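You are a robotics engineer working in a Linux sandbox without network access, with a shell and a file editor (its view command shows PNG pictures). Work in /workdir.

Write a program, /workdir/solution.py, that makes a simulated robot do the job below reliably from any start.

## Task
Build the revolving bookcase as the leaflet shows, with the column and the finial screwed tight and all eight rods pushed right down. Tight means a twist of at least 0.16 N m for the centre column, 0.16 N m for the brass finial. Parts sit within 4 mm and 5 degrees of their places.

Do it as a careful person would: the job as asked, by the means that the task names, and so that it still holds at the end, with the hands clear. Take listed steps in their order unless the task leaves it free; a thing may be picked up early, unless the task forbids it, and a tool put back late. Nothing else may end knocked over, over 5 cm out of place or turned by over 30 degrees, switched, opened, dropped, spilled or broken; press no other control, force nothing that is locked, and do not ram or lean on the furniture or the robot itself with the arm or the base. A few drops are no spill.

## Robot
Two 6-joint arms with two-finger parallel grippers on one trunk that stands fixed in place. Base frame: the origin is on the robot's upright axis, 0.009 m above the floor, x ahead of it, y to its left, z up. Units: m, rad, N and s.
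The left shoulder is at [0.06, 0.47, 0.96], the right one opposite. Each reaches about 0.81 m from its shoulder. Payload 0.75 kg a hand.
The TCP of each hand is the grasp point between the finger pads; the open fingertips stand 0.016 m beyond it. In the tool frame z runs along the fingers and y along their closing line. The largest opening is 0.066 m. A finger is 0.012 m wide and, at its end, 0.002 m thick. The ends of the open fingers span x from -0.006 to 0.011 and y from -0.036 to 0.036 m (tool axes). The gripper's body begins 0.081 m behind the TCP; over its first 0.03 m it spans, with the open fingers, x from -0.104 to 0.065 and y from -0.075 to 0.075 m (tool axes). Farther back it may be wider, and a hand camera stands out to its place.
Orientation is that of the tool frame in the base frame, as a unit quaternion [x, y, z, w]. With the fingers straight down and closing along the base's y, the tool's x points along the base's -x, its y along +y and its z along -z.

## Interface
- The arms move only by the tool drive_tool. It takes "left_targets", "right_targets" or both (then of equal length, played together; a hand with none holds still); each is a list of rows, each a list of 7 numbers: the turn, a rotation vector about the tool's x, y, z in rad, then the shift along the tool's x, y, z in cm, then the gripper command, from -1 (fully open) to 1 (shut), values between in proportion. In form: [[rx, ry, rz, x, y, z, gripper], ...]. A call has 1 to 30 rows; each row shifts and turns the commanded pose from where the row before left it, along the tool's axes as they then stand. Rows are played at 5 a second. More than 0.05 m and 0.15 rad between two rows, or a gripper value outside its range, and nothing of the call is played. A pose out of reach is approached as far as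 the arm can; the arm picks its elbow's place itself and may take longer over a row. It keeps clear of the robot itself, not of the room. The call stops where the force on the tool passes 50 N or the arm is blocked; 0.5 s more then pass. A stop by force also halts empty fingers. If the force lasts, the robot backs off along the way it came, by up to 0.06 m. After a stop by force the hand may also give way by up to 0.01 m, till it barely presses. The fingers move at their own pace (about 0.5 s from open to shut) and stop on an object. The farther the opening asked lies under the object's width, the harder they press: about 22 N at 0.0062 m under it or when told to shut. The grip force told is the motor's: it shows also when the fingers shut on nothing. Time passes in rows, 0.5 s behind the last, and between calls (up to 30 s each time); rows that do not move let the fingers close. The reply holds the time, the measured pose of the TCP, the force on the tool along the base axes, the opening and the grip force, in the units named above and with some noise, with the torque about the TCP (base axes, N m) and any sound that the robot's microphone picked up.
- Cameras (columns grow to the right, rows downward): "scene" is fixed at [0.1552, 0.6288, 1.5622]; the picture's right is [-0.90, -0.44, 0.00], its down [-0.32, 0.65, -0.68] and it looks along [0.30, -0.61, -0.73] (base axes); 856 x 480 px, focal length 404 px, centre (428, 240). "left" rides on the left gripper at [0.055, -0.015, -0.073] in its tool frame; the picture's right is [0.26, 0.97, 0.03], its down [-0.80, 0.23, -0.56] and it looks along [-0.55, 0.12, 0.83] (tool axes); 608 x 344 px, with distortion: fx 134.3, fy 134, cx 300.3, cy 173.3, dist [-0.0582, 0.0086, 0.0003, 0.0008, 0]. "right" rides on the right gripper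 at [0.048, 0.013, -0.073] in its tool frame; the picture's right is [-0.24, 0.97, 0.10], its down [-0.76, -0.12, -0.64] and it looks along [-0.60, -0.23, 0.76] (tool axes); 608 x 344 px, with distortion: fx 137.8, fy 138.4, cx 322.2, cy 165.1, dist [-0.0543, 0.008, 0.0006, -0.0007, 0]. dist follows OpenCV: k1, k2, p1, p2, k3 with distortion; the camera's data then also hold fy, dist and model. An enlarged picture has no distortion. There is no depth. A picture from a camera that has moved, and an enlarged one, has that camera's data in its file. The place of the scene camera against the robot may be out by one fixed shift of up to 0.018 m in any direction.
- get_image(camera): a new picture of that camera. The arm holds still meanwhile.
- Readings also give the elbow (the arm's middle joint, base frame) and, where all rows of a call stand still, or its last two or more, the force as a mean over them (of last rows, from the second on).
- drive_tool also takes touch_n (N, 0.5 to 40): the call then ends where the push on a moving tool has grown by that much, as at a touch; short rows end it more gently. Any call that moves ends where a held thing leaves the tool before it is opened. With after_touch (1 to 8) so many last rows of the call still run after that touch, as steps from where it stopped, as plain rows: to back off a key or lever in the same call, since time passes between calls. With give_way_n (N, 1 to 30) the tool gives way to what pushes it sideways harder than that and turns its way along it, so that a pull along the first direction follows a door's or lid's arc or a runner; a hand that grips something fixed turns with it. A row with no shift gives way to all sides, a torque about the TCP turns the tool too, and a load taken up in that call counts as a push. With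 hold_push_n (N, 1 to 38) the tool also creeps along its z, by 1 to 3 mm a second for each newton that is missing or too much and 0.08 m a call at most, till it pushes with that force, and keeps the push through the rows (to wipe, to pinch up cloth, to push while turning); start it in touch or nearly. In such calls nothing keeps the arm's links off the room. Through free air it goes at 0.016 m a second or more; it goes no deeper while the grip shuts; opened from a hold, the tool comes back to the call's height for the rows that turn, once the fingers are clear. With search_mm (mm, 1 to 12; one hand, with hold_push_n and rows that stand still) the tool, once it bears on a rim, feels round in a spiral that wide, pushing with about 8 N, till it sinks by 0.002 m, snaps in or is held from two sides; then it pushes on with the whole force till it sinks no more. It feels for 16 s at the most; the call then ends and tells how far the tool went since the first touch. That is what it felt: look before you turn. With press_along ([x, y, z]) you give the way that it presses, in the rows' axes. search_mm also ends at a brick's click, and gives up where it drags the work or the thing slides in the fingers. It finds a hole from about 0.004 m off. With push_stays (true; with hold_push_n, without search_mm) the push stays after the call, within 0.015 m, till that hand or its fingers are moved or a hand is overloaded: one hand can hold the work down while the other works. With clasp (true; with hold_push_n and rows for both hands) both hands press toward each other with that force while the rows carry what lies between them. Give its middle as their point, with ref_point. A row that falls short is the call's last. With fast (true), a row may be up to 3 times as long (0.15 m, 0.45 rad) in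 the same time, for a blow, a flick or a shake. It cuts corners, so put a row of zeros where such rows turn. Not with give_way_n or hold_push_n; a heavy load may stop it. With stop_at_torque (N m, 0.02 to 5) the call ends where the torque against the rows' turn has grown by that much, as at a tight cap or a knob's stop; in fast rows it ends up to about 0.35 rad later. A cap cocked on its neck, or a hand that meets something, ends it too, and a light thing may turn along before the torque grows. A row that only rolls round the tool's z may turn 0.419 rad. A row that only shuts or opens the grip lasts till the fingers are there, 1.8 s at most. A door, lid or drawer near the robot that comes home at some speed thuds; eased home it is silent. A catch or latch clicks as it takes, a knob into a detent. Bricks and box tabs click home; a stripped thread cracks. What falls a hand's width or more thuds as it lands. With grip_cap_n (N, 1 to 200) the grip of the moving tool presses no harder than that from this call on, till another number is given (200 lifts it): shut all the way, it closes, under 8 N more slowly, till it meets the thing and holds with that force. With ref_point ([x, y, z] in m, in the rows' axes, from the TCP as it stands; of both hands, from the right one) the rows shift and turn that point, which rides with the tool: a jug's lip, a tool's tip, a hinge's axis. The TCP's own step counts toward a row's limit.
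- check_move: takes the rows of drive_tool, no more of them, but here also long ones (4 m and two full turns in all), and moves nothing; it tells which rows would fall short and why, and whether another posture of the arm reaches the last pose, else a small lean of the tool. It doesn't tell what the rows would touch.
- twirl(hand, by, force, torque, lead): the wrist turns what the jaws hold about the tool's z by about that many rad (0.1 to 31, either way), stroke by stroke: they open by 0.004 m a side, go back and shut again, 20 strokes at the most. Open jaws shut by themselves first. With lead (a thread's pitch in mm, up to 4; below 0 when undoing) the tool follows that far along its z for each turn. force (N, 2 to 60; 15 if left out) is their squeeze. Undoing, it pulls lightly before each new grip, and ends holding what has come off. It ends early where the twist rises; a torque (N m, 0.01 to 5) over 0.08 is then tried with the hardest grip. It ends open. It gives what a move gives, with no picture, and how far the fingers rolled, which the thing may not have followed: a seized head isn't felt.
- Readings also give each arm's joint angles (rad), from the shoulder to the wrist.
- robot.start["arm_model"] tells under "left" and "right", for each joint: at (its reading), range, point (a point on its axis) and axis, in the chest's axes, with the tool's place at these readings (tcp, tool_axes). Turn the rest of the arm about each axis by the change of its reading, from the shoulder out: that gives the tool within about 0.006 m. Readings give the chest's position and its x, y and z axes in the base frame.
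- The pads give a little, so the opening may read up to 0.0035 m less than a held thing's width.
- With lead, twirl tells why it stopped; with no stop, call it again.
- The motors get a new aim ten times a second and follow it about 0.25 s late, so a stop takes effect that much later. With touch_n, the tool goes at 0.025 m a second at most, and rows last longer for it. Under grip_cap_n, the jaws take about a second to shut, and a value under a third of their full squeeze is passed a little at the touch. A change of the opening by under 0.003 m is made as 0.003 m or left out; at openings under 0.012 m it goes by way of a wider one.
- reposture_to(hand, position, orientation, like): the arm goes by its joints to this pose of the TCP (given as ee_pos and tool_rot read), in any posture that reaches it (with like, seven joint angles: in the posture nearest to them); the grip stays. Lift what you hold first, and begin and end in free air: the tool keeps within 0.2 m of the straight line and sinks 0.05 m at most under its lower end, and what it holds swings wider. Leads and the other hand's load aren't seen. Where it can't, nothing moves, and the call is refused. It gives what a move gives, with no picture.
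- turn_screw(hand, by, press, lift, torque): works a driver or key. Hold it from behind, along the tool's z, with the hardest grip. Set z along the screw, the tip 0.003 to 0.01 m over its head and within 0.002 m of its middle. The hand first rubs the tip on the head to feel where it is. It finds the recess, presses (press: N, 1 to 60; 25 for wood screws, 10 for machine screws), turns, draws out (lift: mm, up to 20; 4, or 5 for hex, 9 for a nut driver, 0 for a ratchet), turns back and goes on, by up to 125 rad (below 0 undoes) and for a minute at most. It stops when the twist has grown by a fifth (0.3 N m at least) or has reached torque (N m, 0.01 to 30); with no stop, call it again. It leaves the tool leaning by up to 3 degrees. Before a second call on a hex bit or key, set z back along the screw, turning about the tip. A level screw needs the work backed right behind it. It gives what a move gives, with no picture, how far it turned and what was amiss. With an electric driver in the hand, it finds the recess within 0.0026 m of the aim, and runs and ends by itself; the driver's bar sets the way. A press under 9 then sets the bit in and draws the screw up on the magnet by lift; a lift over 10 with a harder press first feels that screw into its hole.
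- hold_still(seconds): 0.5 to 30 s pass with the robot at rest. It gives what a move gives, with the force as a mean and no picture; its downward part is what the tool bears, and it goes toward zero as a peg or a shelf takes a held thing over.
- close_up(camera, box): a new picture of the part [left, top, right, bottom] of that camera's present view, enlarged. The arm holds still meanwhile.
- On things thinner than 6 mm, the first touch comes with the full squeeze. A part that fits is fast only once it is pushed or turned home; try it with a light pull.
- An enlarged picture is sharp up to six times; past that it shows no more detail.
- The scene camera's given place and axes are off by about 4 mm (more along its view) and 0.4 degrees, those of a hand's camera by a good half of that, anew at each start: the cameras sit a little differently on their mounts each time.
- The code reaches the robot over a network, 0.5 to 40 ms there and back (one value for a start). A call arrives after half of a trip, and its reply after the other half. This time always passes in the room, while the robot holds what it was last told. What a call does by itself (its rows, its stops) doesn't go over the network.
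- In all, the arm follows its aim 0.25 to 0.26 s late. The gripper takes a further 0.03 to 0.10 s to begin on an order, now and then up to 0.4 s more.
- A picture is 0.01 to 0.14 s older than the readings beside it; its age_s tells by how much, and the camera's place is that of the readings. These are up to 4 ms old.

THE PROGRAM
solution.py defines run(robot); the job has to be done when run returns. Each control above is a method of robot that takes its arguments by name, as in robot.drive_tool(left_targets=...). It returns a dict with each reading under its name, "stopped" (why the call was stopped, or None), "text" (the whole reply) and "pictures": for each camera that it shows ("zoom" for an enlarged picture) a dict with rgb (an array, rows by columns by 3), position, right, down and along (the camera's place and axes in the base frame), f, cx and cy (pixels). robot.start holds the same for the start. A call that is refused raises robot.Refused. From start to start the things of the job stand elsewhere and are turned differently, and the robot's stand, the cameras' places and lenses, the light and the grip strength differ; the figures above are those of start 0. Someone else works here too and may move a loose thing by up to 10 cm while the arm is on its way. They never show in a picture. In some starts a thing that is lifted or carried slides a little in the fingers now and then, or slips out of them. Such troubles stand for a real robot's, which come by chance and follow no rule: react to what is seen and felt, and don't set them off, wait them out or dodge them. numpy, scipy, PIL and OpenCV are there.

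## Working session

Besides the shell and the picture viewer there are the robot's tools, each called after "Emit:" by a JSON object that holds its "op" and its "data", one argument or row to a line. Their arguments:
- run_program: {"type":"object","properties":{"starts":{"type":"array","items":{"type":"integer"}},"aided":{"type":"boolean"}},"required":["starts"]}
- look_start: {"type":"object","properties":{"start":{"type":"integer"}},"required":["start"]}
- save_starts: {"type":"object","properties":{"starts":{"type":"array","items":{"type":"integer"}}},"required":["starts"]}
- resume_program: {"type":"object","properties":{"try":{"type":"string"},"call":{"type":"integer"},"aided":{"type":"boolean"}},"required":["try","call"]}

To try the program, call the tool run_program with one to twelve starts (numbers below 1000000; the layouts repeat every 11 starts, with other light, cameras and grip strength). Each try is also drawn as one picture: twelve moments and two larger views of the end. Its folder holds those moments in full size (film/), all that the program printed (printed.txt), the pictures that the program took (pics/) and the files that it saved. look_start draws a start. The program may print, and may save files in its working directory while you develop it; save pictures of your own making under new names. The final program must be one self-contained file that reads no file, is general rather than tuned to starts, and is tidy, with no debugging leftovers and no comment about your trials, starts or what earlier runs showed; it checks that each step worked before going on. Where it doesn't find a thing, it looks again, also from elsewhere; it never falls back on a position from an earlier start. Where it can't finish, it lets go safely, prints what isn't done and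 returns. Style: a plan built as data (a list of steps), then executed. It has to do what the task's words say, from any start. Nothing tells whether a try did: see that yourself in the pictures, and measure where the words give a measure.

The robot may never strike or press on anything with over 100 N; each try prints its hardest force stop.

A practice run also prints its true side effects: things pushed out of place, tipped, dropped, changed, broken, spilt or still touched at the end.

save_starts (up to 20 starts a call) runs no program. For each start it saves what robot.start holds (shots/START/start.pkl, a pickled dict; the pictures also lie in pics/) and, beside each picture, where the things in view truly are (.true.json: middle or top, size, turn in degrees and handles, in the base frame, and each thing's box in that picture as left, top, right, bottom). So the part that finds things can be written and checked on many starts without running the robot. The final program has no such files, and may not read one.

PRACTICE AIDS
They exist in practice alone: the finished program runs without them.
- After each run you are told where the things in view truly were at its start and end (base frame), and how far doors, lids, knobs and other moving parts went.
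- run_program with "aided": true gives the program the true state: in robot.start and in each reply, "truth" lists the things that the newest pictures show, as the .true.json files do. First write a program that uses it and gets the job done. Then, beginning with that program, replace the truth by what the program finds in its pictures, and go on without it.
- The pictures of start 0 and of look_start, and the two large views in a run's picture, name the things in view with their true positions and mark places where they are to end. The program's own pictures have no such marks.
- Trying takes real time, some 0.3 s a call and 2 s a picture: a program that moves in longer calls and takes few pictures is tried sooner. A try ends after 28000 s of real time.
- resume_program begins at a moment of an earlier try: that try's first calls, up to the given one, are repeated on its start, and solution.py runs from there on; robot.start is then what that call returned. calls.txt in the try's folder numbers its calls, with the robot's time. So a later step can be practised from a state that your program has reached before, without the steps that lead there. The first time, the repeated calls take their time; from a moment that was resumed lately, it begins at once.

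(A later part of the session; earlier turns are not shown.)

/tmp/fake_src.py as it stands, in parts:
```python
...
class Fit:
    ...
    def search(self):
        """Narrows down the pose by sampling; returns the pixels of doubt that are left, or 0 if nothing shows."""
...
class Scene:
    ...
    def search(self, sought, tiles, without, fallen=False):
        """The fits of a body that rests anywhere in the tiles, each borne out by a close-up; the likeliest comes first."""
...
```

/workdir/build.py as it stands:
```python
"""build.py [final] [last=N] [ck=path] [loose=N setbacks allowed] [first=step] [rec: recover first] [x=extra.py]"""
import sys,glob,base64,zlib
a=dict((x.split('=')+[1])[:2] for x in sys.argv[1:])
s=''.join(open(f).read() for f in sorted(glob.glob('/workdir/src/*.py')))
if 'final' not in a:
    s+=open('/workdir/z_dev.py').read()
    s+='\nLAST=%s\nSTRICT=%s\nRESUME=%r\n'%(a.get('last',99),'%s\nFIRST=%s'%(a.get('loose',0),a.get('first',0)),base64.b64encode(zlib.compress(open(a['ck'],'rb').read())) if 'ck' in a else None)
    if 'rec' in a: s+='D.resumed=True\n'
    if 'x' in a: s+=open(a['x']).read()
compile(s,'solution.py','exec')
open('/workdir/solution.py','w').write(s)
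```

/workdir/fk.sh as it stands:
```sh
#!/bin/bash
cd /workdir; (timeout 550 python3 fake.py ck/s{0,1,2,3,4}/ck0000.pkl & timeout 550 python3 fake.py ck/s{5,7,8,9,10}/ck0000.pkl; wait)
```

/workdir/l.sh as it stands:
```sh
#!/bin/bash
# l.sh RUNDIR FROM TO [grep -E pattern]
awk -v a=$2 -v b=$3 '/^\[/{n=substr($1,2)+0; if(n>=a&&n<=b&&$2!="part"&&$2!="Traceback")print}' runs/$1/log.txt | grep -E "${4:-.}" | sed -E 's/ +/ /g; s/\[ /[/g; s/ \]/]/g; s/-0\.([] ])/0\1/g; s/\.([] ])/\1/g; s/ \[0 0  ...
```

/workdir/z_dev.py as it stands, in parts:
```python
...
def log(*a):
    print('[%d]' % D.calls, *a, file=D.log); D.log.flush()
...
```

```bash
cd /workdir && ./l.sh 050_start1010 1860 2020 'press|exam|SETB' ; cat > /tmp/att.py <<'E'
import glob,re,collections,sys
A={}
for f in sorted(glob.glob('/workdir/runs/%s_start*/log.txt'%sys.argv[1])):
    st=None;n=0
    for l in open(f):
        m=re.search(r'STEP \d+ (\w+)',l)
        if m or 'END t' in l:
            if n: A.setdefault(st,[]).append(n)
            st=m and m[1];n=0
        n+=' shortfall ' in l and 'SETB' not in l
for k,v in A.items(): print(k,sorted(collections.Counter(v).items()))
E
python3 /tmp/att.py '04[0-2]'; ./fk.sh
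```

```text
[1894] press [0 .4] moved [-.6 -.8 .1] F [1.4 -4 0] twist .36
[1902] examined finial [0 0 159.6] tilt .1
ring [(1, 24), (2, 10), (7, 1)]
shelf [(1, 27), (2, 4), (3, 2), (4, 2)]
column [(1, 25), (2, 5), (3, 3), (4, 1), (5, 1)]
partition [(1, 106), (2, 19), (3, 6), (4, 5), (5, 2), (9, 2), (12, 3)]
top [(1, 16), (2, 11), (3, 2), (4, 1), (5, 1), (6, 2), (8, 1), (11, 1), (12, 2)]
rod [(1, 2), (3, 235), (4, 19), (5, 1), (7, 1), (10, 1)]
finial [(1, 18), (2, 1), (3, 3), (10, 1), (12, 1)]
ck/s0/ck0000.pkl ok 761 cpu 53 [338.8  32.  735.8]
ck/s1/ck0000.pkl ok 763 cpu 44 [352.7  48.  738.8]
ck/s2/ck0000.pkl ok 762 cpu 39 [339.2  32.  737.5]
ck/s3/ck0000.pkl ok 749 cpu 50 [335.8  28.  737.1]
ck/s4/ck0000.pkl ok 750 cpu 48 [338.5  32.  736.8]
ck/s5/ck0000.pkl ok 833 cpu 43 [340.5  32.  736.5]
ck/s7/ck0000.pkl ok 747 cpu 49 [351.3  44.  738.1]
ck/s8/ck0000.pkl ok 749 cpu 54 [346.4  36.  736.6]
ck/s9/ck0000.pkl ok 762 cpu 50 [341.9  32.  738.3]
ck/s10/ck0000.pkl ok 770 cpu 56 [340.1  32.  737.1]
```

```bash
cd /workdir && cat > /tmp/att2.py <<'E'
import glob,re,collections,sys
for f in sorted(glob.glob('/workdir/runs/%s_start*/log.txt'%sys.argv[1])):
    st=None;n=[];prev=0
    for l in open(f):
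        m=re.search(r'\[(\d+)\] STEP \d+ (\w+ \w+)',l)
        if m or 'END t' in l:
            if len(n)>=6 or (prev>=12 and n): print(f.split('/')[-2],st,' '.join(n))
            prev=len(n) or prev
            st=m and m.groups();n=[]
        if ' shortfall ' in l and 'SETB' not in l: n.append(l.split()[-1])
E
python3 /tmp/att2.py '04[0-2]'; python3 build.py loose=30; cp -r src bak/src_051
```

```text
040_start401 ('909', 'partition 4') 6.9 5.6 5.5 6.2 5.4 6.8 5.0 6.2 -2.4
040_start401 ('1117', 'top board') 38.1 38.1 38.1 37.8 38.0 38.0 38.2 37.9 38.0 38.1 38.3 38.2
040_start401 ('1384', 'top board') 28.0 -0.5
041_start496 ('849', 'top board') 29.0 29.4 29.6 29.5 28.5 -0.8
041_start501 ('260', 'ring on') 42.3 45.6 45.9 47.2 47.8 47.3 -1.2
041_start503 ('935', 'top board') 26.4 26.9 26.0 26.2 27.1 25.8 27.4 26.6 25.8 26.8 -1.9
041_start504 ('1307', 'rod 5') -3.9 6.9 7.1 7.2 7.3 -2.6 -3.2
041_start505 ('1555', 'rod 5') -1.5 6.8 6.5 9.3 7.2 6.6 7.1 6.9 -1.8 -2.5
042_start1000 ('804', 'top board') 27.6 27.7 27.5 27.5 27.2 -1.5
042_start1000 ('1736', 'finial screwed') 3.6 3.7 3.9 3.5 3.4 3.4 3.1 3.5 2.1 -0.0
042_start1001 ('711', 'partition 3') 18.2 18.4 18.6 18.4 18.8 18.5 18.5 18.7 18.9 18.7 18.9 18.4
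042_start1001 ('1001', 'partition 3') 18.4 18.8 18.6 18.8 19.0 18.8 18.7 19.3 18.5 18.5 18.8 18.7
042_start1001 ('1264', 'partition 3') 18.3 18.9 18.4 18.7 18.8 18.7 18.7 18.7 18.6 18.6 18.6 18.5
042_start1001 ('1568', 'partition 3') 18.2 18.6 18.3 18.7 18.5 18.3 18.5 -0.7 -0.4
042_start1002 ('774', 'top board') 27.5 29.1 29.0 28.9 27.5 28.3 28.3 -0.9
042_start1006 ('939', 'top board') 12.7 3.0 3.2 2.9 3.0 3.2 3.0 3.0 5.9 6.0 2.5 2.7
042_start1006 ('1301', 'top board') 2.1
042_start1007 ('1592', 'finial screwed') 2.3 2.4 2.5 4.1 2.4 2.4 2.3 2.4 4.1 2.2 2.5 4.3
042_start1007 ('1868', 'finial screwed') 2.6 1.8
```

```bash
cd /workdir && ./l.sh 042_start1001 660 790 'STEP|SETB|take|stow|jaws|travel|sink|search|revolve' | head -30;  ./l.sh 042_start1001 1735 1800 'STEP|SETB|take|stow|jaws|travel|sink|search|revolve|short'; ./l.sh 042_start1001 755 775 'obs|short'
```

```text
[664] travel left [447.9 251.2 982.7] miss [1 -1.8 -3.5] q [-33 0 111 11 37 -10] cpu .0
[667] travel left [444.8 333.7 868.2] miss [-.6 1.1 .8] q [6 46 94 -68 99 115] cpu .0
[669] travel right [398.1 61 1063] miss [-1.1 -.3 9.9] q [59 28 60 -11 52 21] cpu .0
[672] travel right [403.9 -366.7 951.4] miss [1.6 -.6 -1.6] q [-15 29 108 68 104 -114] cpu .0
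[673] travel left [473.2 239.4 1013.7] miss [2.3 1.2 4.9] q [-32 9 91 6 58 2] cpu .0
[675] travel left [497.2 356.8 863.9] miss [-2.3 2.2 1.4] q [7 58 67 -65 110 103] cpu .0
[677] travel right [488 94.3 955.6] miss [1.4 1.8 13.1] q [50 46 52 13 36 -19] cpu .0
[680] travel right [407.5 -270.6 1002] miss [-.6 .1 -2.3] q [0 18 105 70 93 -101] cpu .0
[682] travel left [321.2 163.1 1017.2] miss [1.7 .7 1.2] q [-64 3 100 30 72 -84] cpu .0
[690] search partition ('.90', array([565.1, 181.7, 758.9]), -79, 1, .962) ('.89', array([564 , 181.6, 759.9]), -79, 1, .958)
[690] search cpu 18
[695] travel left [477.8 305.4 1081.6] miss [-.2 -2.7 6.2] q [-16 4 85 -13 71 29] cpu .0
[697] travel left [506.7 340.1 890.3] miss [-.2 1.3 .5] q [5 54 67 -64 108 111] cpu .0
[698] travel right [394.7 53.7 1069.6] miss [1 .1 7.2] q [60 24 65 -12 49 11] cpu .0
[701] travel right [364 -301.6 975.5] miss [.7 -1.1 -3.1] q [-7 14 124 75 91 -112] cpu .0
[703] travel left [448.1 230.6 1031.8] miss [0 1.1 .3] q [-38 4 95 15 59 -21] cpu .0
[705] travel left [430.9 353.9 852.8] miss [-.8 3.9 .4] q [9 47 98 -68 99 115] cpu .0
[707] travel right [490 55.9 1020.7] miss [0 -1.1 9.4] q [47 38 53 14 44 17] cpu .0
[711] STEP 10 partition 3 in its groove t 1257 cpu 83
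[711] stow partition
[711] take partition [568.6 182.6 735.7] left 5.31 dir [74 26 -62] [-54.4 -3.4 136.3]
[713] travel right [397.3 -355.2 944.7] miss [-.6 -.7 .4] q [-14 30 110 69 103 -120] cpu .0
[715] travel left [564.7 236.9 922] miss [-2 -1.1 2.7] q [-12 27 93 -64 42 -78] cpu .0
[724] jaws left 7.0 moved [-.1 -.4 .3] F [-.1 -.1 -.2]
[729] travel left [575.9 377.2 919.2] miss [.9 1.8 -3.2] q [8 35 81 -60 72 -68] cpu .0
[753] sink True {'swinging': True} miss [-.4 .2 1.7] push -1 [0, 0, 0] F [-.5 0 .5]
[755] sink False {} miss [-6.6 2.3 -21.4] push 0 [7, 9] F [-1.7 2.6 9.5]
[772] sink False {'swinging': True} miss [-1.3 2.6 -3.4] push -2 [-1, 1, 4, 6] F [-3.7 1 6.5]
[1749] sink True {'swinging': True} miss [2.7 2.4 1.5] push -0 [0, 0, 2, 1] F [-1.7 -.8 .9]
[1757] sink False {} miss [-3.7 1.2 -1.8] push 1 [0, 0, 1, 3, 5, 6, 8, 9] F [-5.1 -.2 10.1]
[1761] shortfall -.7
[1766] jaws left 32.2 moved [.5 .3 .1] F [1.1 .1 -1.2]
[1769] take partition [573.1 374.2 736] left .55 dir [0 -9 -100] [3 1.1 143.5]
[1772] travel left [575.6 372.2 929.5] miss [.3 -1.3 3] q [-9 41 54 -5 90 50] cpu .0
[1783] jaws left 7.4 moved [.3 .4 -.6] F [-.3 .5 1.1]
[1789] travel left [426.4 45.8 947.4] miss [1.6 -.7 3.1] q [-49 51 30 -3 101 -23] cpu .4
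[757] obs left partition .79 (.51 n104 s1.5) (.79 n105 s.9) [-4.1 4.1 -2] [1.8 1.4 -1.1]
[758] obs scene partition .54 (.35 n79 s.9) (.57 n86 s3.1)
[759] obs right partition .98 (.98 n77 s1.0) [-.2 -1.2 .9] [-.5 .1 .1]
[759] shortfall 18.2
[761] obs left rack .08 (.08 n68 s.0) (.08 n45 s1.8)
[762] obs scene rack hidden (.00 n8 s.0)
[763] obs right rack .08 (.08 n171 s.2) (.23 n181 s2.3)
[765] obs scene shelf .53 (.53 n391 s.8) (.54 n394 s1.0)
[765] obs right shelf .94 (.94 n179 s.2)
[766] obs left partition .90 (.90 n104 s3.7) [1.8 .3 .3] [.1 -.6 .5]
[767] obs scene partition .30 (.30 n80 s.4) (.55 n83 s2.0)
[768] obs right partition .98 (.98 n81 s1.4) [.3 0 -.3] [.1 -.1 0]
[774] obs left partition .90 (.90 n103 s3.1) [1.1 1 -.2] [.4 -.3 .4]
[775] obs scene partition .54 (.31 n88 s1.0) (.58 n92 s2.2)
```

Emit:
{"op": "run_program", "data": {
  "starts": [1012,1013,1014,1015,1016,1017,1018,1019,1020,1021,1022,1028]
}}

```text
start 1012: the program ran to its end; ended at 2956 s after 2003 calls; force stops 0; side effects: none; picture: runs/051_start1012/film.png
truly, at the start (base frame, m): bookcase foot middle [0.53, -0.109, 0.774], turned 161.0 degrees; bearing ring middle [0.274, -0.015, 0.735], turned -139.0 degrees; grooved shelf middle [0.351, 0.274, 0.75], turned -85.0 degrees; partition middle [0.539, 0.309, 0.815], turned -80.0 degrees; partition middle [0.585, 0.318, 0.815], turned -80.0 degrees; partition middle [0.563, 0.175, 0.815], turned -80.0 degrees; partition middle [0.609, 0.183, 0.815], turned -80.0 degrees; top board middle [0.333, -0.352, 0.744], turned -92.0 degrees; gallery rod middle [0.514, -0.269, 0.828], turned -77.0 degrees; gallery rod middle [0.558, -0.259, 0.828], turned -77.0 degrees; gallery rod middle [0.525, -0.316, 0.828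], turned -77.0 degrees; gallery rod middle [0.569, -0.306, 0.828], turned -77.0 degrees; gallery rod middle [0.537, -0.364, 0.828], turned -77.0 degrees; gallery rod middle [0.58, -0.354, 0.828], turned -77.0 degrees; gallery rod middle [0.548, -0.412, 0.828], turned -77.0 degrees; gallery rod middle [0.591, -0.401, 0.828], turned -77.0 degrees
truly, at the end (base frame, m): bookcase foot middle [0.343, 0.034, 0.774], turned 161.0 degrees; bearing ring middle [0.343, 0.034, 0.761], turned -1.0 degrees; grooved shelf middle [0.344, 0.034, 0.785], turned 161.0 degrees; partition middle [0.295, 0.024, 0.852], turned -19.0 degrees; partition middle [0.334, 0.083, 0.852], turned -109.0 degrees; partition middle [0.392, 0.043, 0.852], turned 161.0 degrees; partition middle [0.353, -0.015, 0.852], turned 71.0 degrees; top board middle [0.343, 0.034, 0.945], turned 158.0 degrees; gallery rod middle [0.467, 0.089, 0.867], turned -168.0 degrees; gallery rod middle [0.22, -0.021, 0.867], turned 7.0 degrees; gallery rod middle [0.361, -0.075, 0.867], turned 81.0 degrees; gallery rod middle [0.288, 0.157, 0.867], turned -79.0 degrees; gallery rod middle [0.399, -0.089, 0.867], turned 158.0 degrees; gallery rod middle [0.325, 0.143, 0.867], turned -84.0 degrees; gallery rod middle [0.453, 0.052, 0.867], turned -161.0 degrees; gallery rod middle [0.234, 0.016, 0.867], turned 24.0 degrees
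make room: stopped in row 10 (left hand): the held thing left the tool; the commanded pose is now the measured one
rod 8 pushed down: stopped in row 16 (right hand): the held thing left the tool; the commanded pose is now the measured one
The bookcase is built.

start 1013: the program ran to its end; ended at 3110 s after 2149 calls; force stops 0; side effects: none; picture: runs/051_start1013/film.png
truly, at the start (base frame, m): bookcase foot middle [0.453, 0.025, 0.782], turned -102.0 degrees; bearing ring middle [0.293, 0.059, 0.741], turned -9.0 degrees; grooved shelf middle [0.358, 0.34, 0.757], turned -86.0 degrees; partition middle [0.512, 0.407, 0.827], turned -87.0 degrees; partition middle [0.562, 0.41, 0.827], turned -87.0 degrees; partition middle [0.52, 0.26, 0.827], turned -87.0 degrees; partition middle [0.57, 0.263, 0.827], turned -87.0 degrees; top board middle [0.408, -0.282, 0.751], turned 16.0 degrees; gallery rod middle [0.578, -0.121, 0.841], turned -93.0 degrees; gallery rod middle [0.626, -0.123, 0.841], turned -93.0 degrees; gallery rod middle [0.575, -0.173, 0.841], turned -93.0 degrees; gallery rod middle [0.623, -0.176, 0.841], turned -93.0 degrees; gallery rod middle [0.572, -0.226, 0.841], turned -93.0 degrees; gallery rod middle [0.621, -0.228, 0.841], turned -93.0 degrees; gallery rod middle [0.57, -0.279, 0.841], turned -93.0 degrees; gallery rod middle [0.618, -0.281, 0.841], turned -93.0 degrees
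truly, at the end (base frame, m): bookcase foot middle [0.355, 0.049, 0.782], turned -101.0 degrees; bearing ring middle [0.356, 0.049, 0.768], turned -126.0 degrees; grooved shelf middle [0.356, 0.049, 0.795], turned 70.0 degrees; partition middle [0.347, 0.103, 0.867], turned -110.0 degrees; partition middle [0.409, 0.059, 0.867], turned 160.0 degrees; partition middle [0.366, -0.003, 0.867], turned 70.0 degrees; partition middle [0.303, 0.04, 0.867], turned -20.0 degrees; top board middle [0.356, 0.05, 0.967], turned 160.0 degrees; gallery rod middle [0.294, 0.182, 0.882], turned -98.0 degrees; gallery rod middle [0.224, -0.012, 0.882], turned -7.0 degrees; gallery rod middle [0.489, 0.112, 0.882], turned 172.0 degrees; gallery rod middle [0.238, 0.028, 0.882], turned -23.0 degrees; gallery rod middle [0.418, -0.082, 0.882], turned 82.0 degrees; gallery rod middle [0.335, 0.167, 0.882], turned -121.0 degrees; gallery rod middle [0.377, -0.068, 0.882], turned 46.0 degrees; gallery rod middle [0.474, 0.071, 0.882], turned 171.0 degrees
The bookcase is built.

start 1014: the program ran to its end; ended at 3101 s after 2124 calls; force stops 0; side effects: none; picture: runs/051_start1014/film.png
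truly, at the start (base frame, m): bookcase foot middle [0.545, -0.105, 0.776], turned -130.0 degrees; bearing ring middle [0.424, -0.283, 0.738], turned 14.0 degrees; grooved shelf middle [0.413, 0.197, 0.752], turned -99.0 degrees; partition middle [0.605, 0.239, 0.817], turned -84.0 degrees; partition middle [0.652, 0.244, 0.817], turned -84.0 degrees; partition middle [0.62, 0.104, 0.817], turned -84.0 degrees; partition middle [0.666, 0.109, 0.817], turned -84.0 degrees; top board middle [0.395, -0.455, 0.746], turned -93.0 degrees; gallery rod middle [0.573, -0.29, 0.83], turned -98.0 degrees; gallery rod middle [0.617, -0.297, 0.83], turned -98.0 degrees; gallery rod middle [0.566, -0.339, 0.83], turned -98.0 degrees; gallery rod middle [0.61, -0.345, 0.83], turned -98.0 degrees; gallery rod middle [0.559, -0.387, 0.83], turned -98.0 degrees; gallery rod middle [0.603, -0.393, 0.83], turned -98.0 degrees; gallery rod middle [0.552, -0.435, 0.83], turned -98.0 degrees; gallery rod middle [0.596, -0.441, 0.83], turned -98.0 degrees
truly, at the end (base frame, m): bookcase foot middle [0.343, 0.031, 0.776], turned -144.0 degrees; bearing ring middle [0.343, 0.031, 0.763], turned -121.0 degrees; grooved shelf middle [0.343, 0.031, 0.787], turned 159.0 degrees; partition middle [0.336, 0.08, 0.854], turned -111.0 degrees; partition middle [0.392, 0.038, 0.854], turned 159.0 degrees; partition middle [0.351, -0.018, 0.854], turned 69.0 degrees; partition middle [0.294, 0.023, 0.854], turned -21.0 degrees; top board middle [0.343, 0.031, 0.946], turned -112.0 degrees; gallery rod middle [0.327, 0.14, 0.868], turned -116.0 degrees; gallery rod middle [0.219, -0.023, 0.868], turned -6.0 degrees; gallery rod middle [0.452, 0.048, 0.868], turned 155.0 degrees; gallery rod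 middle [0.234, 0.014, 0.868], turned -21.0 degrees; gallery rod middle [0.397, -0.093, 0.868], turned 81.0 degrees; gallery rod middle [0.29, 0.155, 0.868], turned -96.0 degrees; gallery rod middle [0.36, -0.078, 0.868], turned 63.0 degrees; gallery rod middle [0.467, 0.085, 0.868], turned 172.0 degrees
The bookcase is built.

start 1015: the program ran to its end; ended at 3150 s after 2130 calls; force stops 0; side effects: none; picture: runs/051_start1015/film.png
truly, at the start (base frame, m): bookcase foot middle [0.435, -0.101, 0.78], turned 0.0 degrees; bearing ring middle [0.492, 0.032, 0.743], turned -14.0 degrees; grooved shelf middle [0.357, 0.253, 0.757], turned -86.0 degrees; partition middle [0.509, 0.299, 0.819], turned -69.0 degrees; partition middle [0.551, 0.315, 0.819], turned -69.0 degrees; partition middle [0.555, 0.177, 0.819], turned -69.0 degrees; partition middle [0.597, 0.193, 0.819], turned -69.0 degrees; top board middle [0.379, -0.384, 0.751], turned -161.0 degrees; gallery rod middle [0.531, -0.262, 0.832], turned -81.0 degrees; gallery rod middle [0.574, -0.256, 0.832], turned -81.0 degrees; gallery rod middle [0.538, -0.309, 0.832], turned -81.0 degrees; gallery rod middle [0.581, -0.302, 0.832], turned -81.0 degrees; gallery rod middle [0.545, -0.355, 0.832], turned -81.0 degrees; gallery rod middle [0.588, -0.348, 0.832], turned -81.0 degrees; gallery rod middle [0.552, -0.401, 0.832], turned -81.0 degrees; gallery rod middle [0.595, -0.395, 0.832], turned -81.0 degrees
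truly, at the end (base frame, m): bookcase foot middle [0.345, 0.03, 0.78], turned -7.0 degrees; bearing ring middle [0.345, 0.03, 0.767], turned 74.0 degrees; grooved shelf middle [0.345, 0.03, 0.791], turned 161.0 degrees; partition middle [0.298, 0.021, 0.855], turned -19.0 degrees; partition middle [0.336, 0.077, 0.855], turned -109.0 degrees; partition middle [0.392, 0.039, 0.855], turned 161.0 degrees; partition middle [0.355, -0.017, 0.855], turned 71.0 degrees; top board middle [0.346, 0.03, 0.945], turned -109.0 degrees; gallery rod middle [0.463, 0.087, 0.869], turned -166.0 degrees; gallery rod middle [0.229, -0.027, 0.869], turned 13.0 degrees; gallery rod middle [0.45, 0.051, 0.869], turned 150.0 degrees; gallery rod middle [0.241, 0.009, 0.869], turned -23.0 degrees; gallery rod middle [0.366, -0.074, 0.869], turned 63.0 degrees; gallery rod middle [0.289, 0.147, 0.869], turned -97.0 degrees; gallery rod middle [0.403, -0.087, 0.869], turned 149.0 degrees; gallery rod middle [0.325, 0.135, 0.869], turned -116.0 degrees
The bookcase is built.

start 1016: the program ran to its end; ended at 2727 s after 1915 calls; force stops 0; side effects: none; picture: runs/051_start1016/film.png
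truly, at the start (base frame, m): bookcase foot middle [0.551, 0.019, 0.786], turned 8.0 degrees; bearing ring middle [0.343, 0.182, 0.748], turned -100.0 degrees; grooved shelf middle [0.418, 0.331, 0.763], turned -96.0 degrees; partition middle [0.608, 0.432, 0.826], turned -95.0 degrees; partition middle [0.654, 0.429, 0.826], turned -95.0 degrees; partition middle [0.597, 0.299, 0.826], turned -95.0 degrees; partition middle [0.643, 0.295, 0.826], turned -95.0 degrees; top board middle [0.356, -0.248, 0.757], turned -176.0 degrees; gallery rod middle [0.534, -0.215, 0.839], turned -93.0 degrees; gallery rod middle [0.577, -0.217, 0.839], turned -93.0 degrees; gallery rod middle [0.531, -0.263, 0.839], turned -93.0 degrees; gallery rod middle [0.575, -0.265, 0.839], turned -93.0 degrees; gallery rod middle [0.528, -0.31, 0.839], turned -93.0 degrees; gallery rod middle [0.572, -0.313, 0.839], turned -93.0 degrees; gallery rod middle [0.526, -0.358, 0.839], turned -93.0 degrees; gallery rod middle [0.57, -0.36, 0.839], turned -93.0 degrees
truly, at the end (base frame, m): bookcase foot middle [0.337, 0.036, 0.786], turned 10.0 degrees; bearing ring middle [0.338, 0.036, 0.773], turned -89.0 degrees; grooved shelf middle [0.338, 0.036, 0.797], turned -111.0 degrees; partition middle [0.289, 0.028, 0.862], turned -21.0 degrees; partition middle [0.386, 0.044, 0.862], turned 159.0 degrees; partition middle [0.33, 0.085, 0.862], turned -111.0 degrees; partition middle [0.346, -0.012, 0.862], turned 69.0 degrees; top board middle [0.338, 0.036, 0.954], turned -111.0 degrees; gallery rod middle [0.283, 0.157, 0.877], turned -99.0 degrees; gallery rod middle [0.217, -0.018, 0.877], turned -6.0 degrees; gallery rod middle [0.445, 0.054, 0.877], turned 154.0 degrees; gallery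 rod middle [0.23, 0.018, 0.877], turned -18.0 degrees; gallery rod middle [0.356, -0.071, 0.877], turned 64.0 degrees; gallery rod middle [0.32, 0.143, 0.877], turned -115.0 degrees; gallery rod middle [0.392, -0.085, 0.877], turned 79.0 degrees; gallery rod middle [0.459, 0.091, 0.877], turned 148.0 degrees
rod 4 pushed down: stopped in row 10 (right hand): the held thing left the tool; the commanded pose is now the measured one
The bookcase is built.

start 1017: the program ran to its end; ended at 3219 s after 2128 calls; force stops 0; side effects: none; picture: runs/051_start1017/film.png
truly, at the start (base frame, m): bookcase foot middle [0.541, -0.154, 0.789], turned -99.0 degrees; bearing ring middle [0.383, -0.139, 0.751], turned -19.0 degrees; grooved shelf middle [0.367, 0.204, 0.766], turned -79.0 degrees; partition middle [0.597, 0.195, 0.83], turned -109.0 degrees; partition middle [0.641, 0.18, 0.83], turned -109.0 degrees; partition middle [0.553, 0.068, 0.83], turned -109.0 degrees; partition middle [0.597, 0.053, 0.83], turned -109.0 degrees; top board middle [0.391, -0.406, 0.76], turned -84.0 degrees; gallery rod middle [0.558, -0.291, 0.843], turned -96.0 degrees; gallery rod middle [0.602, -0.296, 0.843], turned -96.0 degrees; gallery rod middle [0.556, -0.338, 0.843], turned -96.0 degrees; gallery rod middle [0.597, -0.345, 0.843], turned -96.0 degrees; gallery rod middle [0.551, -0.389, 0.843], turned -96.0 degrees; gallery rod middle [0.592, -0.392, 0.843], turned -96.0 degrees; gallery rod middle [0.546, -0.434, 0.843], turned -96.0 degrees; gallery rod middle [0.588, -0.438, 0.843], turned -96.0 degrees
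truly, at the end (base frame, m): bookcase foot middle [0.349, 0.03, 0.789], turned -107.0 degrees; bearing ring middle [0.349, 0.03, 0.776], turned -98.0 degrees; grooved shelf middle [0.349, 0.03, 0.8], turned -163.0 degrees; partition middle [0.313, 0.064, 0.866], turned -73.0 degrees; partition middle [0.385, -0.004, 0.866], turned 107.0 degrees; partition middle [0.383, 0.066, 0.866], turned -163.0 degrees; partition middle [0.315, -0.006, 0.866], turned 17.0 degrees; top board middle [0.349, 0.031, 0.959], turned 18.0 degrees; gallery rod middle [0.269, 0.105, 0.881], turned -79.0 degrees; gallery rod middle [0.287, -0.088, 0.881], turned 30.0 degrees; gallery rod middle [0.423, 0.111, 0.881], turned -163.0 degrees; gallery rod middle [0.275, -0.05, 0.881], turned 16.0 degrees; gallery rod middle [0.43, -0.043, 0.881], turned 121.0 degrees; gallery rod middle [0.231, 0.093, 0.881], turned -76.0 degrees; gallery rod middle [0.468, -0.031, 0.881], turned 122.0 degrees; gallery rod middle [0.411, 0.149, 0.881], turned -145.0 degrees
partition 4 in its groove: the partition is not where it was
rod 6 pushed down: stopped in row 15 (right hand): the held thing left the tool; the commanded pose is now the measured one
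everything in its place: the pictures do not show how the partition sits
The bookcase is built.

start 1018: the program ran to its end; ended at 3212 s after 2283 calls; force stops 0; side effects: none; picture: runs/051_start1018/film.png
truly, at the start (base frame, m): bookcase foot middle [0.507, 0.05, 0.781], turned -171.0 degrees; bearing ring middle [0.337, 0.05, 0.743], turned -158.0 degrees; grooved shelf middle [0.323, 0.388, 0.758], turned -88.0 degrees; partition middle [0.51, 0.408, 0.822], turned -87.0 degrees; partition middle [0.556, 0.411, 0.822], turned -87.0 degrees; partition middle [0.518, 0.273, 0.822], turned -87.0 degrees; partition middle [0.564, 0.276, 0.822], turned -87.0 degrees; top board middle [0.34, -0.238, 0.752], turned 93.0 degrees; gallery rod middle [0.493, -0.136, 0.835], turned -91.0 degrees; gallery rod middle [0.538, -0.137, 0.835], turned -91.0 degrees; gallery rod middle [0.492, -0.184, 0.835], turned -91.0 degrees; gallery rod middle [0.537, -0.185, 0.835], turned -91.0 degrees; gallery rod middle [0.491, -0.232, 0.835], turned -91.0 degrees; gallery rod middle [0.536, -0.233, 0.835], turned -91.0 degrees; gallery rod middle [0.49, -0.28, 0.835], turned -91.0 degrees; gallery rod middle [0.535, -0.281, 0.835], turned -91.0 degrees
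truly, at the end (base frame, m): bookcase foot middle [0.339, 0.035, 0.781], turned -172.0 degrees; bearing ring middle [0.34, 0.035, 0.768], turned -156.0 degrees; grooved shelf middle [0.34, 0.035, 0.793], turned 71.0 degrees; partition middle [0.291, 0.025, 0.859], turned -19.0 degrees; partition middle [0.33, 0.084, 0.859], turned -108.0 degrees; partition middle [0.389, 0.045, 0.859], turned 161.0 degrees; partition middle [0.35, -0.013, 0.859], turned 72.0 degrees; top board middle [0.34, 0.035, 0.951], turned 161.0 degrees; gallery rod middle [0.28, 0.155, 0.873], turned -109.0 degrees; gallery rod middle [0.22, -0.024, 0.873], turned -6.0 degrees; gallery rod middle [0.46, 0.095, 0.873], turned 174.0 degrees; gallery rod middle [0.233, 0.013, 0.873], turned -19.0 degrees; gallery rod middle [0.362, -0.072, 0.873], turned 63.0 degrees; gallery rod middle [0.318, 0.142, 0.873], turned -118.0 degrees; gallery rod middle [0.4, -0.085, 0.873], turned 82.0 degrees; gallery rod middle [0.448, 0.057, 0.873], turned 152.0 degrees
make room: the column is not where it was
shelf on the spindle: a pose is out of reach
partition 3 in its groove: a partition is not right down
The bookcase is built.

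start 1019: the program ran to its end; ended at 3377 s after 2399 calls; force stops 0; side effects: none; picture: runs/051_start1019/film.png
truly, at the start (base frame, m): bookcase foot middle [0.531, 0.0, 0.781], turned 80.0 degrees; bearing ring middle [0.268, -0.002, 0.74], turned 40.0 degrees; grooved shelf middle [0.357, 0.282, 0.755], turned -94.0 degrees; partition middle [0.525, 0.379, 0.825], turned -83.0 degrees; partition middle [0.575, 0.385, 0.825], turned -83.0 degrees; partition middle [0.544, 0.233, 0.825], turned -83.0 degrees; partition middle [0.594, 0.239, 0.825], turned -83.0 degrees; top board middle [0.298, -0.295, 0.749], turned -96.0 degrees; gallery rod middle [0.544, -0.232, 0.84], turned -99.0 degrees; gallery rod middle [0.592, -0.239, 0.84], turned -99.0 degrees; gallery rod middle [0.536, -0.284, 0.84], turned -99.0 degrees; gallery rod middle [0.584, -0.291, 0.84], turned -99.0 degrees; gallery rod middle [0.529, -0.336, 0.84], turned -99.0 degrees; gallery rod middle [0.576, -0.343, 0.84], turned -99.0 degrees; gallery rod middle [0.521, -0.387, 0.84], turned -99.0 degrees; gallery rod middle [0.568, -0.395, 0.84], turned -99.0 degrees
truly, at the end (base frame, m): bookcase foot middle [0.352, 0.045, 0.781], turned 83.0 degrees; bearing ring middle [0.352, 0.045, 0.767], turned 152.0 degrees; grooved shelf middle [0.352, 0.046, 0.793], turned -109.0 degrees; partition middle [0.3, 0.035, 0.865], turned -19.0 degrees; partition middle [0.342, 0.099, 0.865], turned -109.0 degrees; partition middle [0.405, 0.056, 0.865], turned 161.0 degrees; partition middle [0.363, -0.007, 0.865], turned 71.0 degrees; top board middle [0.353, 0.045, 0.965], turned -109.0 degrees; gallery rod middle [0.289, 0.176, 0.88], turned -95.0 degrees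; gallery rod middle [0.222, -0.019, 0.88], turned -2.0 degrees; gallery rod middle [0.47, 0.069, 0.88], turned 159.0 degrees; gallery rod middle [0.236, 0.022, 0.88], turned -17.0 degrees; gallery rod middle [0.376, -0.071, 0.88], turned 62.0 degrees; gallery rod middle [0.329, 0.162, 0.88], turned -117.0 degrees; gallery rod middle [0.417, -0.085, 0.88], turned 104.0 degrees; gallery rod middle [0.483, 0.109, 0.88], turned -165.0 degrees
make room: the ring is not where it was
top board on the pin: no free path
top board on the pin: the top does not go down
The bookcase is built.

start 1020: the program ran to its end; ended at 2868 s after 1923 calls; force stops 0; side effects: none; picture: runs/051_start1020/film.png
truly, at the start (base frame, m): bookcase foot middle [0.536, -0.03, 0.784], turned -30.0 degrees; bearing ring middle [0.336, -0.144, 0.745], turned -148.0 degrees; grooved shelf middle [0.346, 0.267, 0.76], turned -90.0 degrees; partition middle [0.523, 0.365, 0.826], turned -88.0 degrees; partition middle [0.571, 0.366, 0.826], turned -88.0 degrees; partition middle [0.527, 0.225, 0.826], turned -88.0 degrees; partition middle [0.575, 0.226, 0.826], turned -88.0 degrees; top board middle [0.328, -0.32, 0.754], turned -86.0 degrees; gallery rod middle [0.498, -0.233, 0.84], turned -77.0 degrees; gallery rod middle [0.543, -0.223, 0.84], turned -77.0 degrees; gallery rod middle [0.509, -0.282, 0.84], turned -77.0 degrees; gallery rod middle [0.554, -0.272, 0.84], turned -77.0 degrees; gallery rod middle [0.52, -0.331, 0.84], turned -77.0 degrees; gallery rod middle [0.565, -0.321, 0.84], turned -77.0 degrees; gallery rod middle [0.531, -0.379, 0.84], turned -77.0 degrees; gallery rod middle [0.576, -0.369, 0.84], turned -77.0 degrees
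truly, at the end (base frame, m): bookcase foot middle [0.347, 0.032, 0.784], turned -30.0 degrees; bearing ring middle [0.347, 0.032, 0.771], turned -36.0 degrees; grooved shelf middle [0.348, 0.032, 0.796], turned -112.0 degrees; partition middle [0.297, 0.025, 0.864], turned -22.0 degrees; partition middle [0.34, 0.083, 0.864], turned -112.0 degrees; partition middle [0.399, 0.039, 0.864], turned 158.0 degrees; partition middle [0.354, -0.019, 0.864], turned 68.0 degrees; top board middle [0.347, 0.032, 0.96], turned 157.0 degrees; gallery rod middle [0.476, 0.085, 0.879], turned -169.0 degrees; gallery rod middle [0.219, -0.021, 0.879], turned 7.0 degrees; gallery rod middle [0.46, 0.047, 0.879], turned 169.0 degrees; gallery rod middle [0.235, 0.017, 0.879], turned -8.0 degrees; gallery rod middle [0.362, -0.081, 0.879], turned 81.0 degrees; gallery rod middle [0.295, 0.16, 0.879], turned -98.0 degrees; gallery rod middle [0.4, -0.097, 0.879], turned 79.0 degrees; gallery rod middle [0.333, 0.144, 0.879], turned -97.0 degrees
make room: the column is not where it was
The bookcase is built.

start 1021: the program ran to its end; ended at 2922 s after 2031 calls; force stops 0; side effects: none; picture: runs/051_start1021/film.png
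truly, at the start (base frame, m): bookcase foot middle [0.522, -0.014, 0.775], turned 5.0 degrees; bearing ring middle [0.36, 0.01, 0.736], turned 110.0 degrees; grooved shelf middle [0.405, 0.334, 0.751], turned -94.0 degrees; partition middle [0.566, 0.34, 0.817], turned -85.0 degrees; partition middle [0.613, 0.344, 0.817], turned -85.0 degrees; partition middle [0.577, 0.203, 0.817], turned -85.0 degrees; partition middle [0.624, 0.207, 0.817], turned -85.0 degrees; top board middle [0.383, -0.316, 0.745], turned 88.0 degrees; gallery rod middle [0.546, -0.178, 0.83], turned -91.0 degrees; gallery rod middle [0.591, -0.182, 0.83], turned -91.0 degrees; gallery rod middle [0.545, -0.227, 0.83], turned -91.0 degrees; gallery rod middle [0.59, -0.228, 0.83], turned -91.0 degrees; gallery rod middle [0.544, -0.276, 0.83], turned -91.0 degrees; gallery rod middle [0.589, -0.277, 0.83], turned -91.0 degrees; gallery rod middle [0.543, -0.325, 0.83], turned -91.0 degrees; gallery rod middle [0.588, -0.326, 0.83], turned -91.0 degrees
truly, at the end (base frame, m): bookcase foot middle [0.343, 0.033, 0.775], turned -3.0 degrees; bearing ring middle [0.343, 0.033, 0.762], turned 53.0 degrees; grooved shelf middle [0.343, 0.033, 0.787], turned 124.0 degrees; partition middle [0.366, 0.078, 0.854], turned -147.0 degrees; partition middle [0.388, 0.011, 0.854], turned 124.0 degrees; partition middle [0.32, -0.012, 0.854], turned 34.0 degrees; partition middle [0.298, 0.056, 0.854], turned -56.0 degrees; top board middle [0.343, 0.033, 0.948], turned -146.0 degrees; gallery rod middle [0.37, 0.168, 0.869], turned -136.0 degrees; gallery rod middle [0.209, 0.06, 0.869], turned -42.0 degrees; gallery rod middle [0.443, -0.016, 0.869], turned 114.0 degrees; gallery rod middle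 [0.243, 0.083, 0.869], turned -58.0 degrees; gallery rod middle [0.316, -0.101, 0.869], turned 71.0 degrees; gallery rod middle [0.392, 0.133, 0.869], turned -134.0 degrees; gallery rod middle [0.294, -0.067, 0.869], turned 47.0 degrees; gallery rod middle [0.477, 0.006, 0.869], turned 156.0 degrees
The bookcase is built.

start 1022: the program ran to its end; ended at 3101 s after 2053 calls; force stops 0; side effects: none; picture: runs/051_start1022/film.png
truly, at the start (base frame, m): bookcase foot middle [0.534, -0.046, 0.774], turned 46.0 degrees; bearing ring middle [0.254, 0.04, 0.735], turned 62.0 degrees; grooved shelf middle [0.373, 0.274, 0.75], turned -76.0 degrees; partition middle [0.563, 0.374, 0.816], turned -93.0 degrees; partition middle [0.61, 0.372, 0.816], turned -93.0 degrees; partition middle [0.556, 0.236, 0.816], turned -93.0 degrees; partition middle [0.604, 0.233, 0.816], turned -93.0 degrees; top board middle [0.366, -0.375, 0.744], turned -101.0 degrees; gallery rod middle [0.539, -0.246, 0.83], turned -85.0 degrees; gallery rod middle [0.585, -0.243, 0.83], turned -85.0 degrees; gallery rod middle [0.543, -0.296, 0.83], turned -85.0 degrees; gallery rod middle [0.589, -0.292, 0.83], turned -85.0 degrees; gallery rod middle [0.547, -0.345, 0.83], turned -85.0 degrees; gallery rod middle [0.593, -0.342, 0.83], turned -85.0 degrees; gallery rod middle [0.552, -0.395, 0.83], turned -85.0 degrees; gallery rod middle [0.597, -0.391, 0.83], turned -85.0 degrees
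truly, at the end (base frame, m): bookcase foot middle [0.351, 0.043, 0.774], turned 47.0 degrees; bearing ring middle [0.352, 0.043, 0.761], turned 106.0 degrees; grooved shelf middle [0.351, 0.043, 0.786], turned 37.0 degrees; partition middle [0.331, -0.004, 0.854], turned 37.0 degrees; partition middle [0.37, 0.09, 0.854], turned -143.0 degrees; partition middle [0.304, 0.063, 0.854], turned -53.0 degrees; partition middle [0.398, 0.023, 0.854], turned 127.0 degrees; top board middle [0.352, 0.044, 0.949], turned 128.0 degrees; gallery rod middle [0.369, 0.18, 0.868], turned -109.0 degrees; gallery rod middle [0.333, -0.093, 0.868], turned 70.0 degrees; gallery rod middle [0.394, 0.148, 0.868], turned -145.0 degrees; gallery rod middle [0.309, -0.061, 0.868], turned 37.0 degrees; gallery rod middle [0.488, 0.026, 0.869], turned 139.0 degrees; gallery rod middle [0.215, 0.062, 0.868], turned -38.0 degrees; gallery rod middle [0.456, 0.001, 0.869], turned 119.0 degrees; gallery rod middle [0.248, 0.086, 0.868], turned -55.0 degrees
The bookcase is built.

start 1028: the program ran to its end; ended at 3913 s after 2805 calls; force stops 0; side effects: none; picture: runs/051_start1028/film.png
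truly, at the start (base frame, m): bookcase foot middle [0.541, -0.154, 0.789], turned -99.0 degrees; bearing ring middle [0.383, -0.139, 0.751], turned -19.0 degrees; grooved shelf middle [0.367, 0.204, 0.766], turned -79.0 degrees; partition middle [0.597, 0.195, 0.83], turned -109.0 degrees; partition middle [0.641, 0.18, 0.83], turned -109.0 degrees; partition middle [0.553, 0.068, 0.83], turned -109.0 degrees; partition middle [0.597, 0.053, 0.83], turned -109.0 degrees; top board middle [0.391, -0.406, 0.76], turned -84.0 degrees; gallery rod middle [0.558, -0.291, 0.843], turned -96.0 degrees; gallery rod middle [0.602, -0.296, 0.843], turned -96.0 degrees; gallery rod middle [0.556, -0.338, 0.843], turned -96.0 degrees; gallery rod middle [0.597, -0.345, 0.843], turned -96.0 degrees; gallery rod middle [0.551, -0.389, 0.843], turned -96.0 degrees; gallery rod middle [0.592, -0.392, 0.843], turned -96.0 degrees; gallery rod middle [0.546, -0.434, 0.843], turned -96.0 degrees; gallery rod middle [0.588, -0.438, 0.843], turned -96.0 degrees
truly, at the end (base frame, m): bookcase foot middle [0.352, 0.025, 0.789], turned -106.0 degrees; bearing ring middle [0.352, 0.024, 0.776], turned 118.0 degrees; grooved shelf middle [0.352, 0.025, 0.8], turned -135.0 degrees; partition middle [0.339, -0.023, 0.866], turned 45.0 degrees; partition middle [0.366, 0.073, 0.866], turned -135.0 degrees; partition middle [0.305, 0.038, 0.866], turned -45.0 degrees; partition middle [0.4, 0.011, 0.866], turned 135.0 degrees; top board middle [0.352, 0.025, 0.959], turned -44.0 degrees; gallery rod middle [0.353, -0.109, 0.881], turned 59.0 degrees; gallery rod middle [0.246, 0.052, 0.881], turned -50.0 degrees; gallery rod middle [0.486, 0.026, 0.881], turned 153.0 degrees; gallery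 rod middle [0.218, 0.023, 0.881], turned -32.0 degrees; gallery rod middle [0.351, 0.158, 0.881], turned -102.0 degrees; gallery rod middle [0.325, -0.081, 0.881], turned 44.0 degrees; gallery rod middle [0.379, 0.131, 0.881], turned -138.0 degrees; gallery rod middle [0.458, -0.003, 0.881], turned 138.0 degrees
partition 4 in its groove: the partition is not where it was
partition 4 in its groove: the partition does not go down
everything in its place: a rod is not right down
The bookcase is built.
```

```bash
cd /workdir && wc -l src/*.py solution.py && diff -rq src bak/src_051; timeout 100 python3 /tmp/att2.py 051 | head -100
```

```text
   105 src/a_geom.py
   239 src/b_shapes.py
   199 src/b_tree.py
   289 src/c_vision.py
    78 src/d_kin.py
   222 src/e_arm.py
   202 src/f_scene.py
   163 src/g_plan.py
   553 src/h_hands.py
   479 src/i_job.py
  2679 solution.py
  5208 total
051_start1019 ('923', 'top board') 28.2 29.0 29.5 29.5 29.3 29.5 29.5 29.5 29.3 29.2 28.4 28.5
051_start1019 ('1256', 'top board') -1.2
051_start1028 ('924', 'partition 4') 6.1 7.7 7.7 8.7 7.1 7.9 6.3 7.4 6.6 6.3 7.3 7.4
051_start1028 ('1229', 'partition 4') 7.2 6.2 6.7 6.4 -1.6
```

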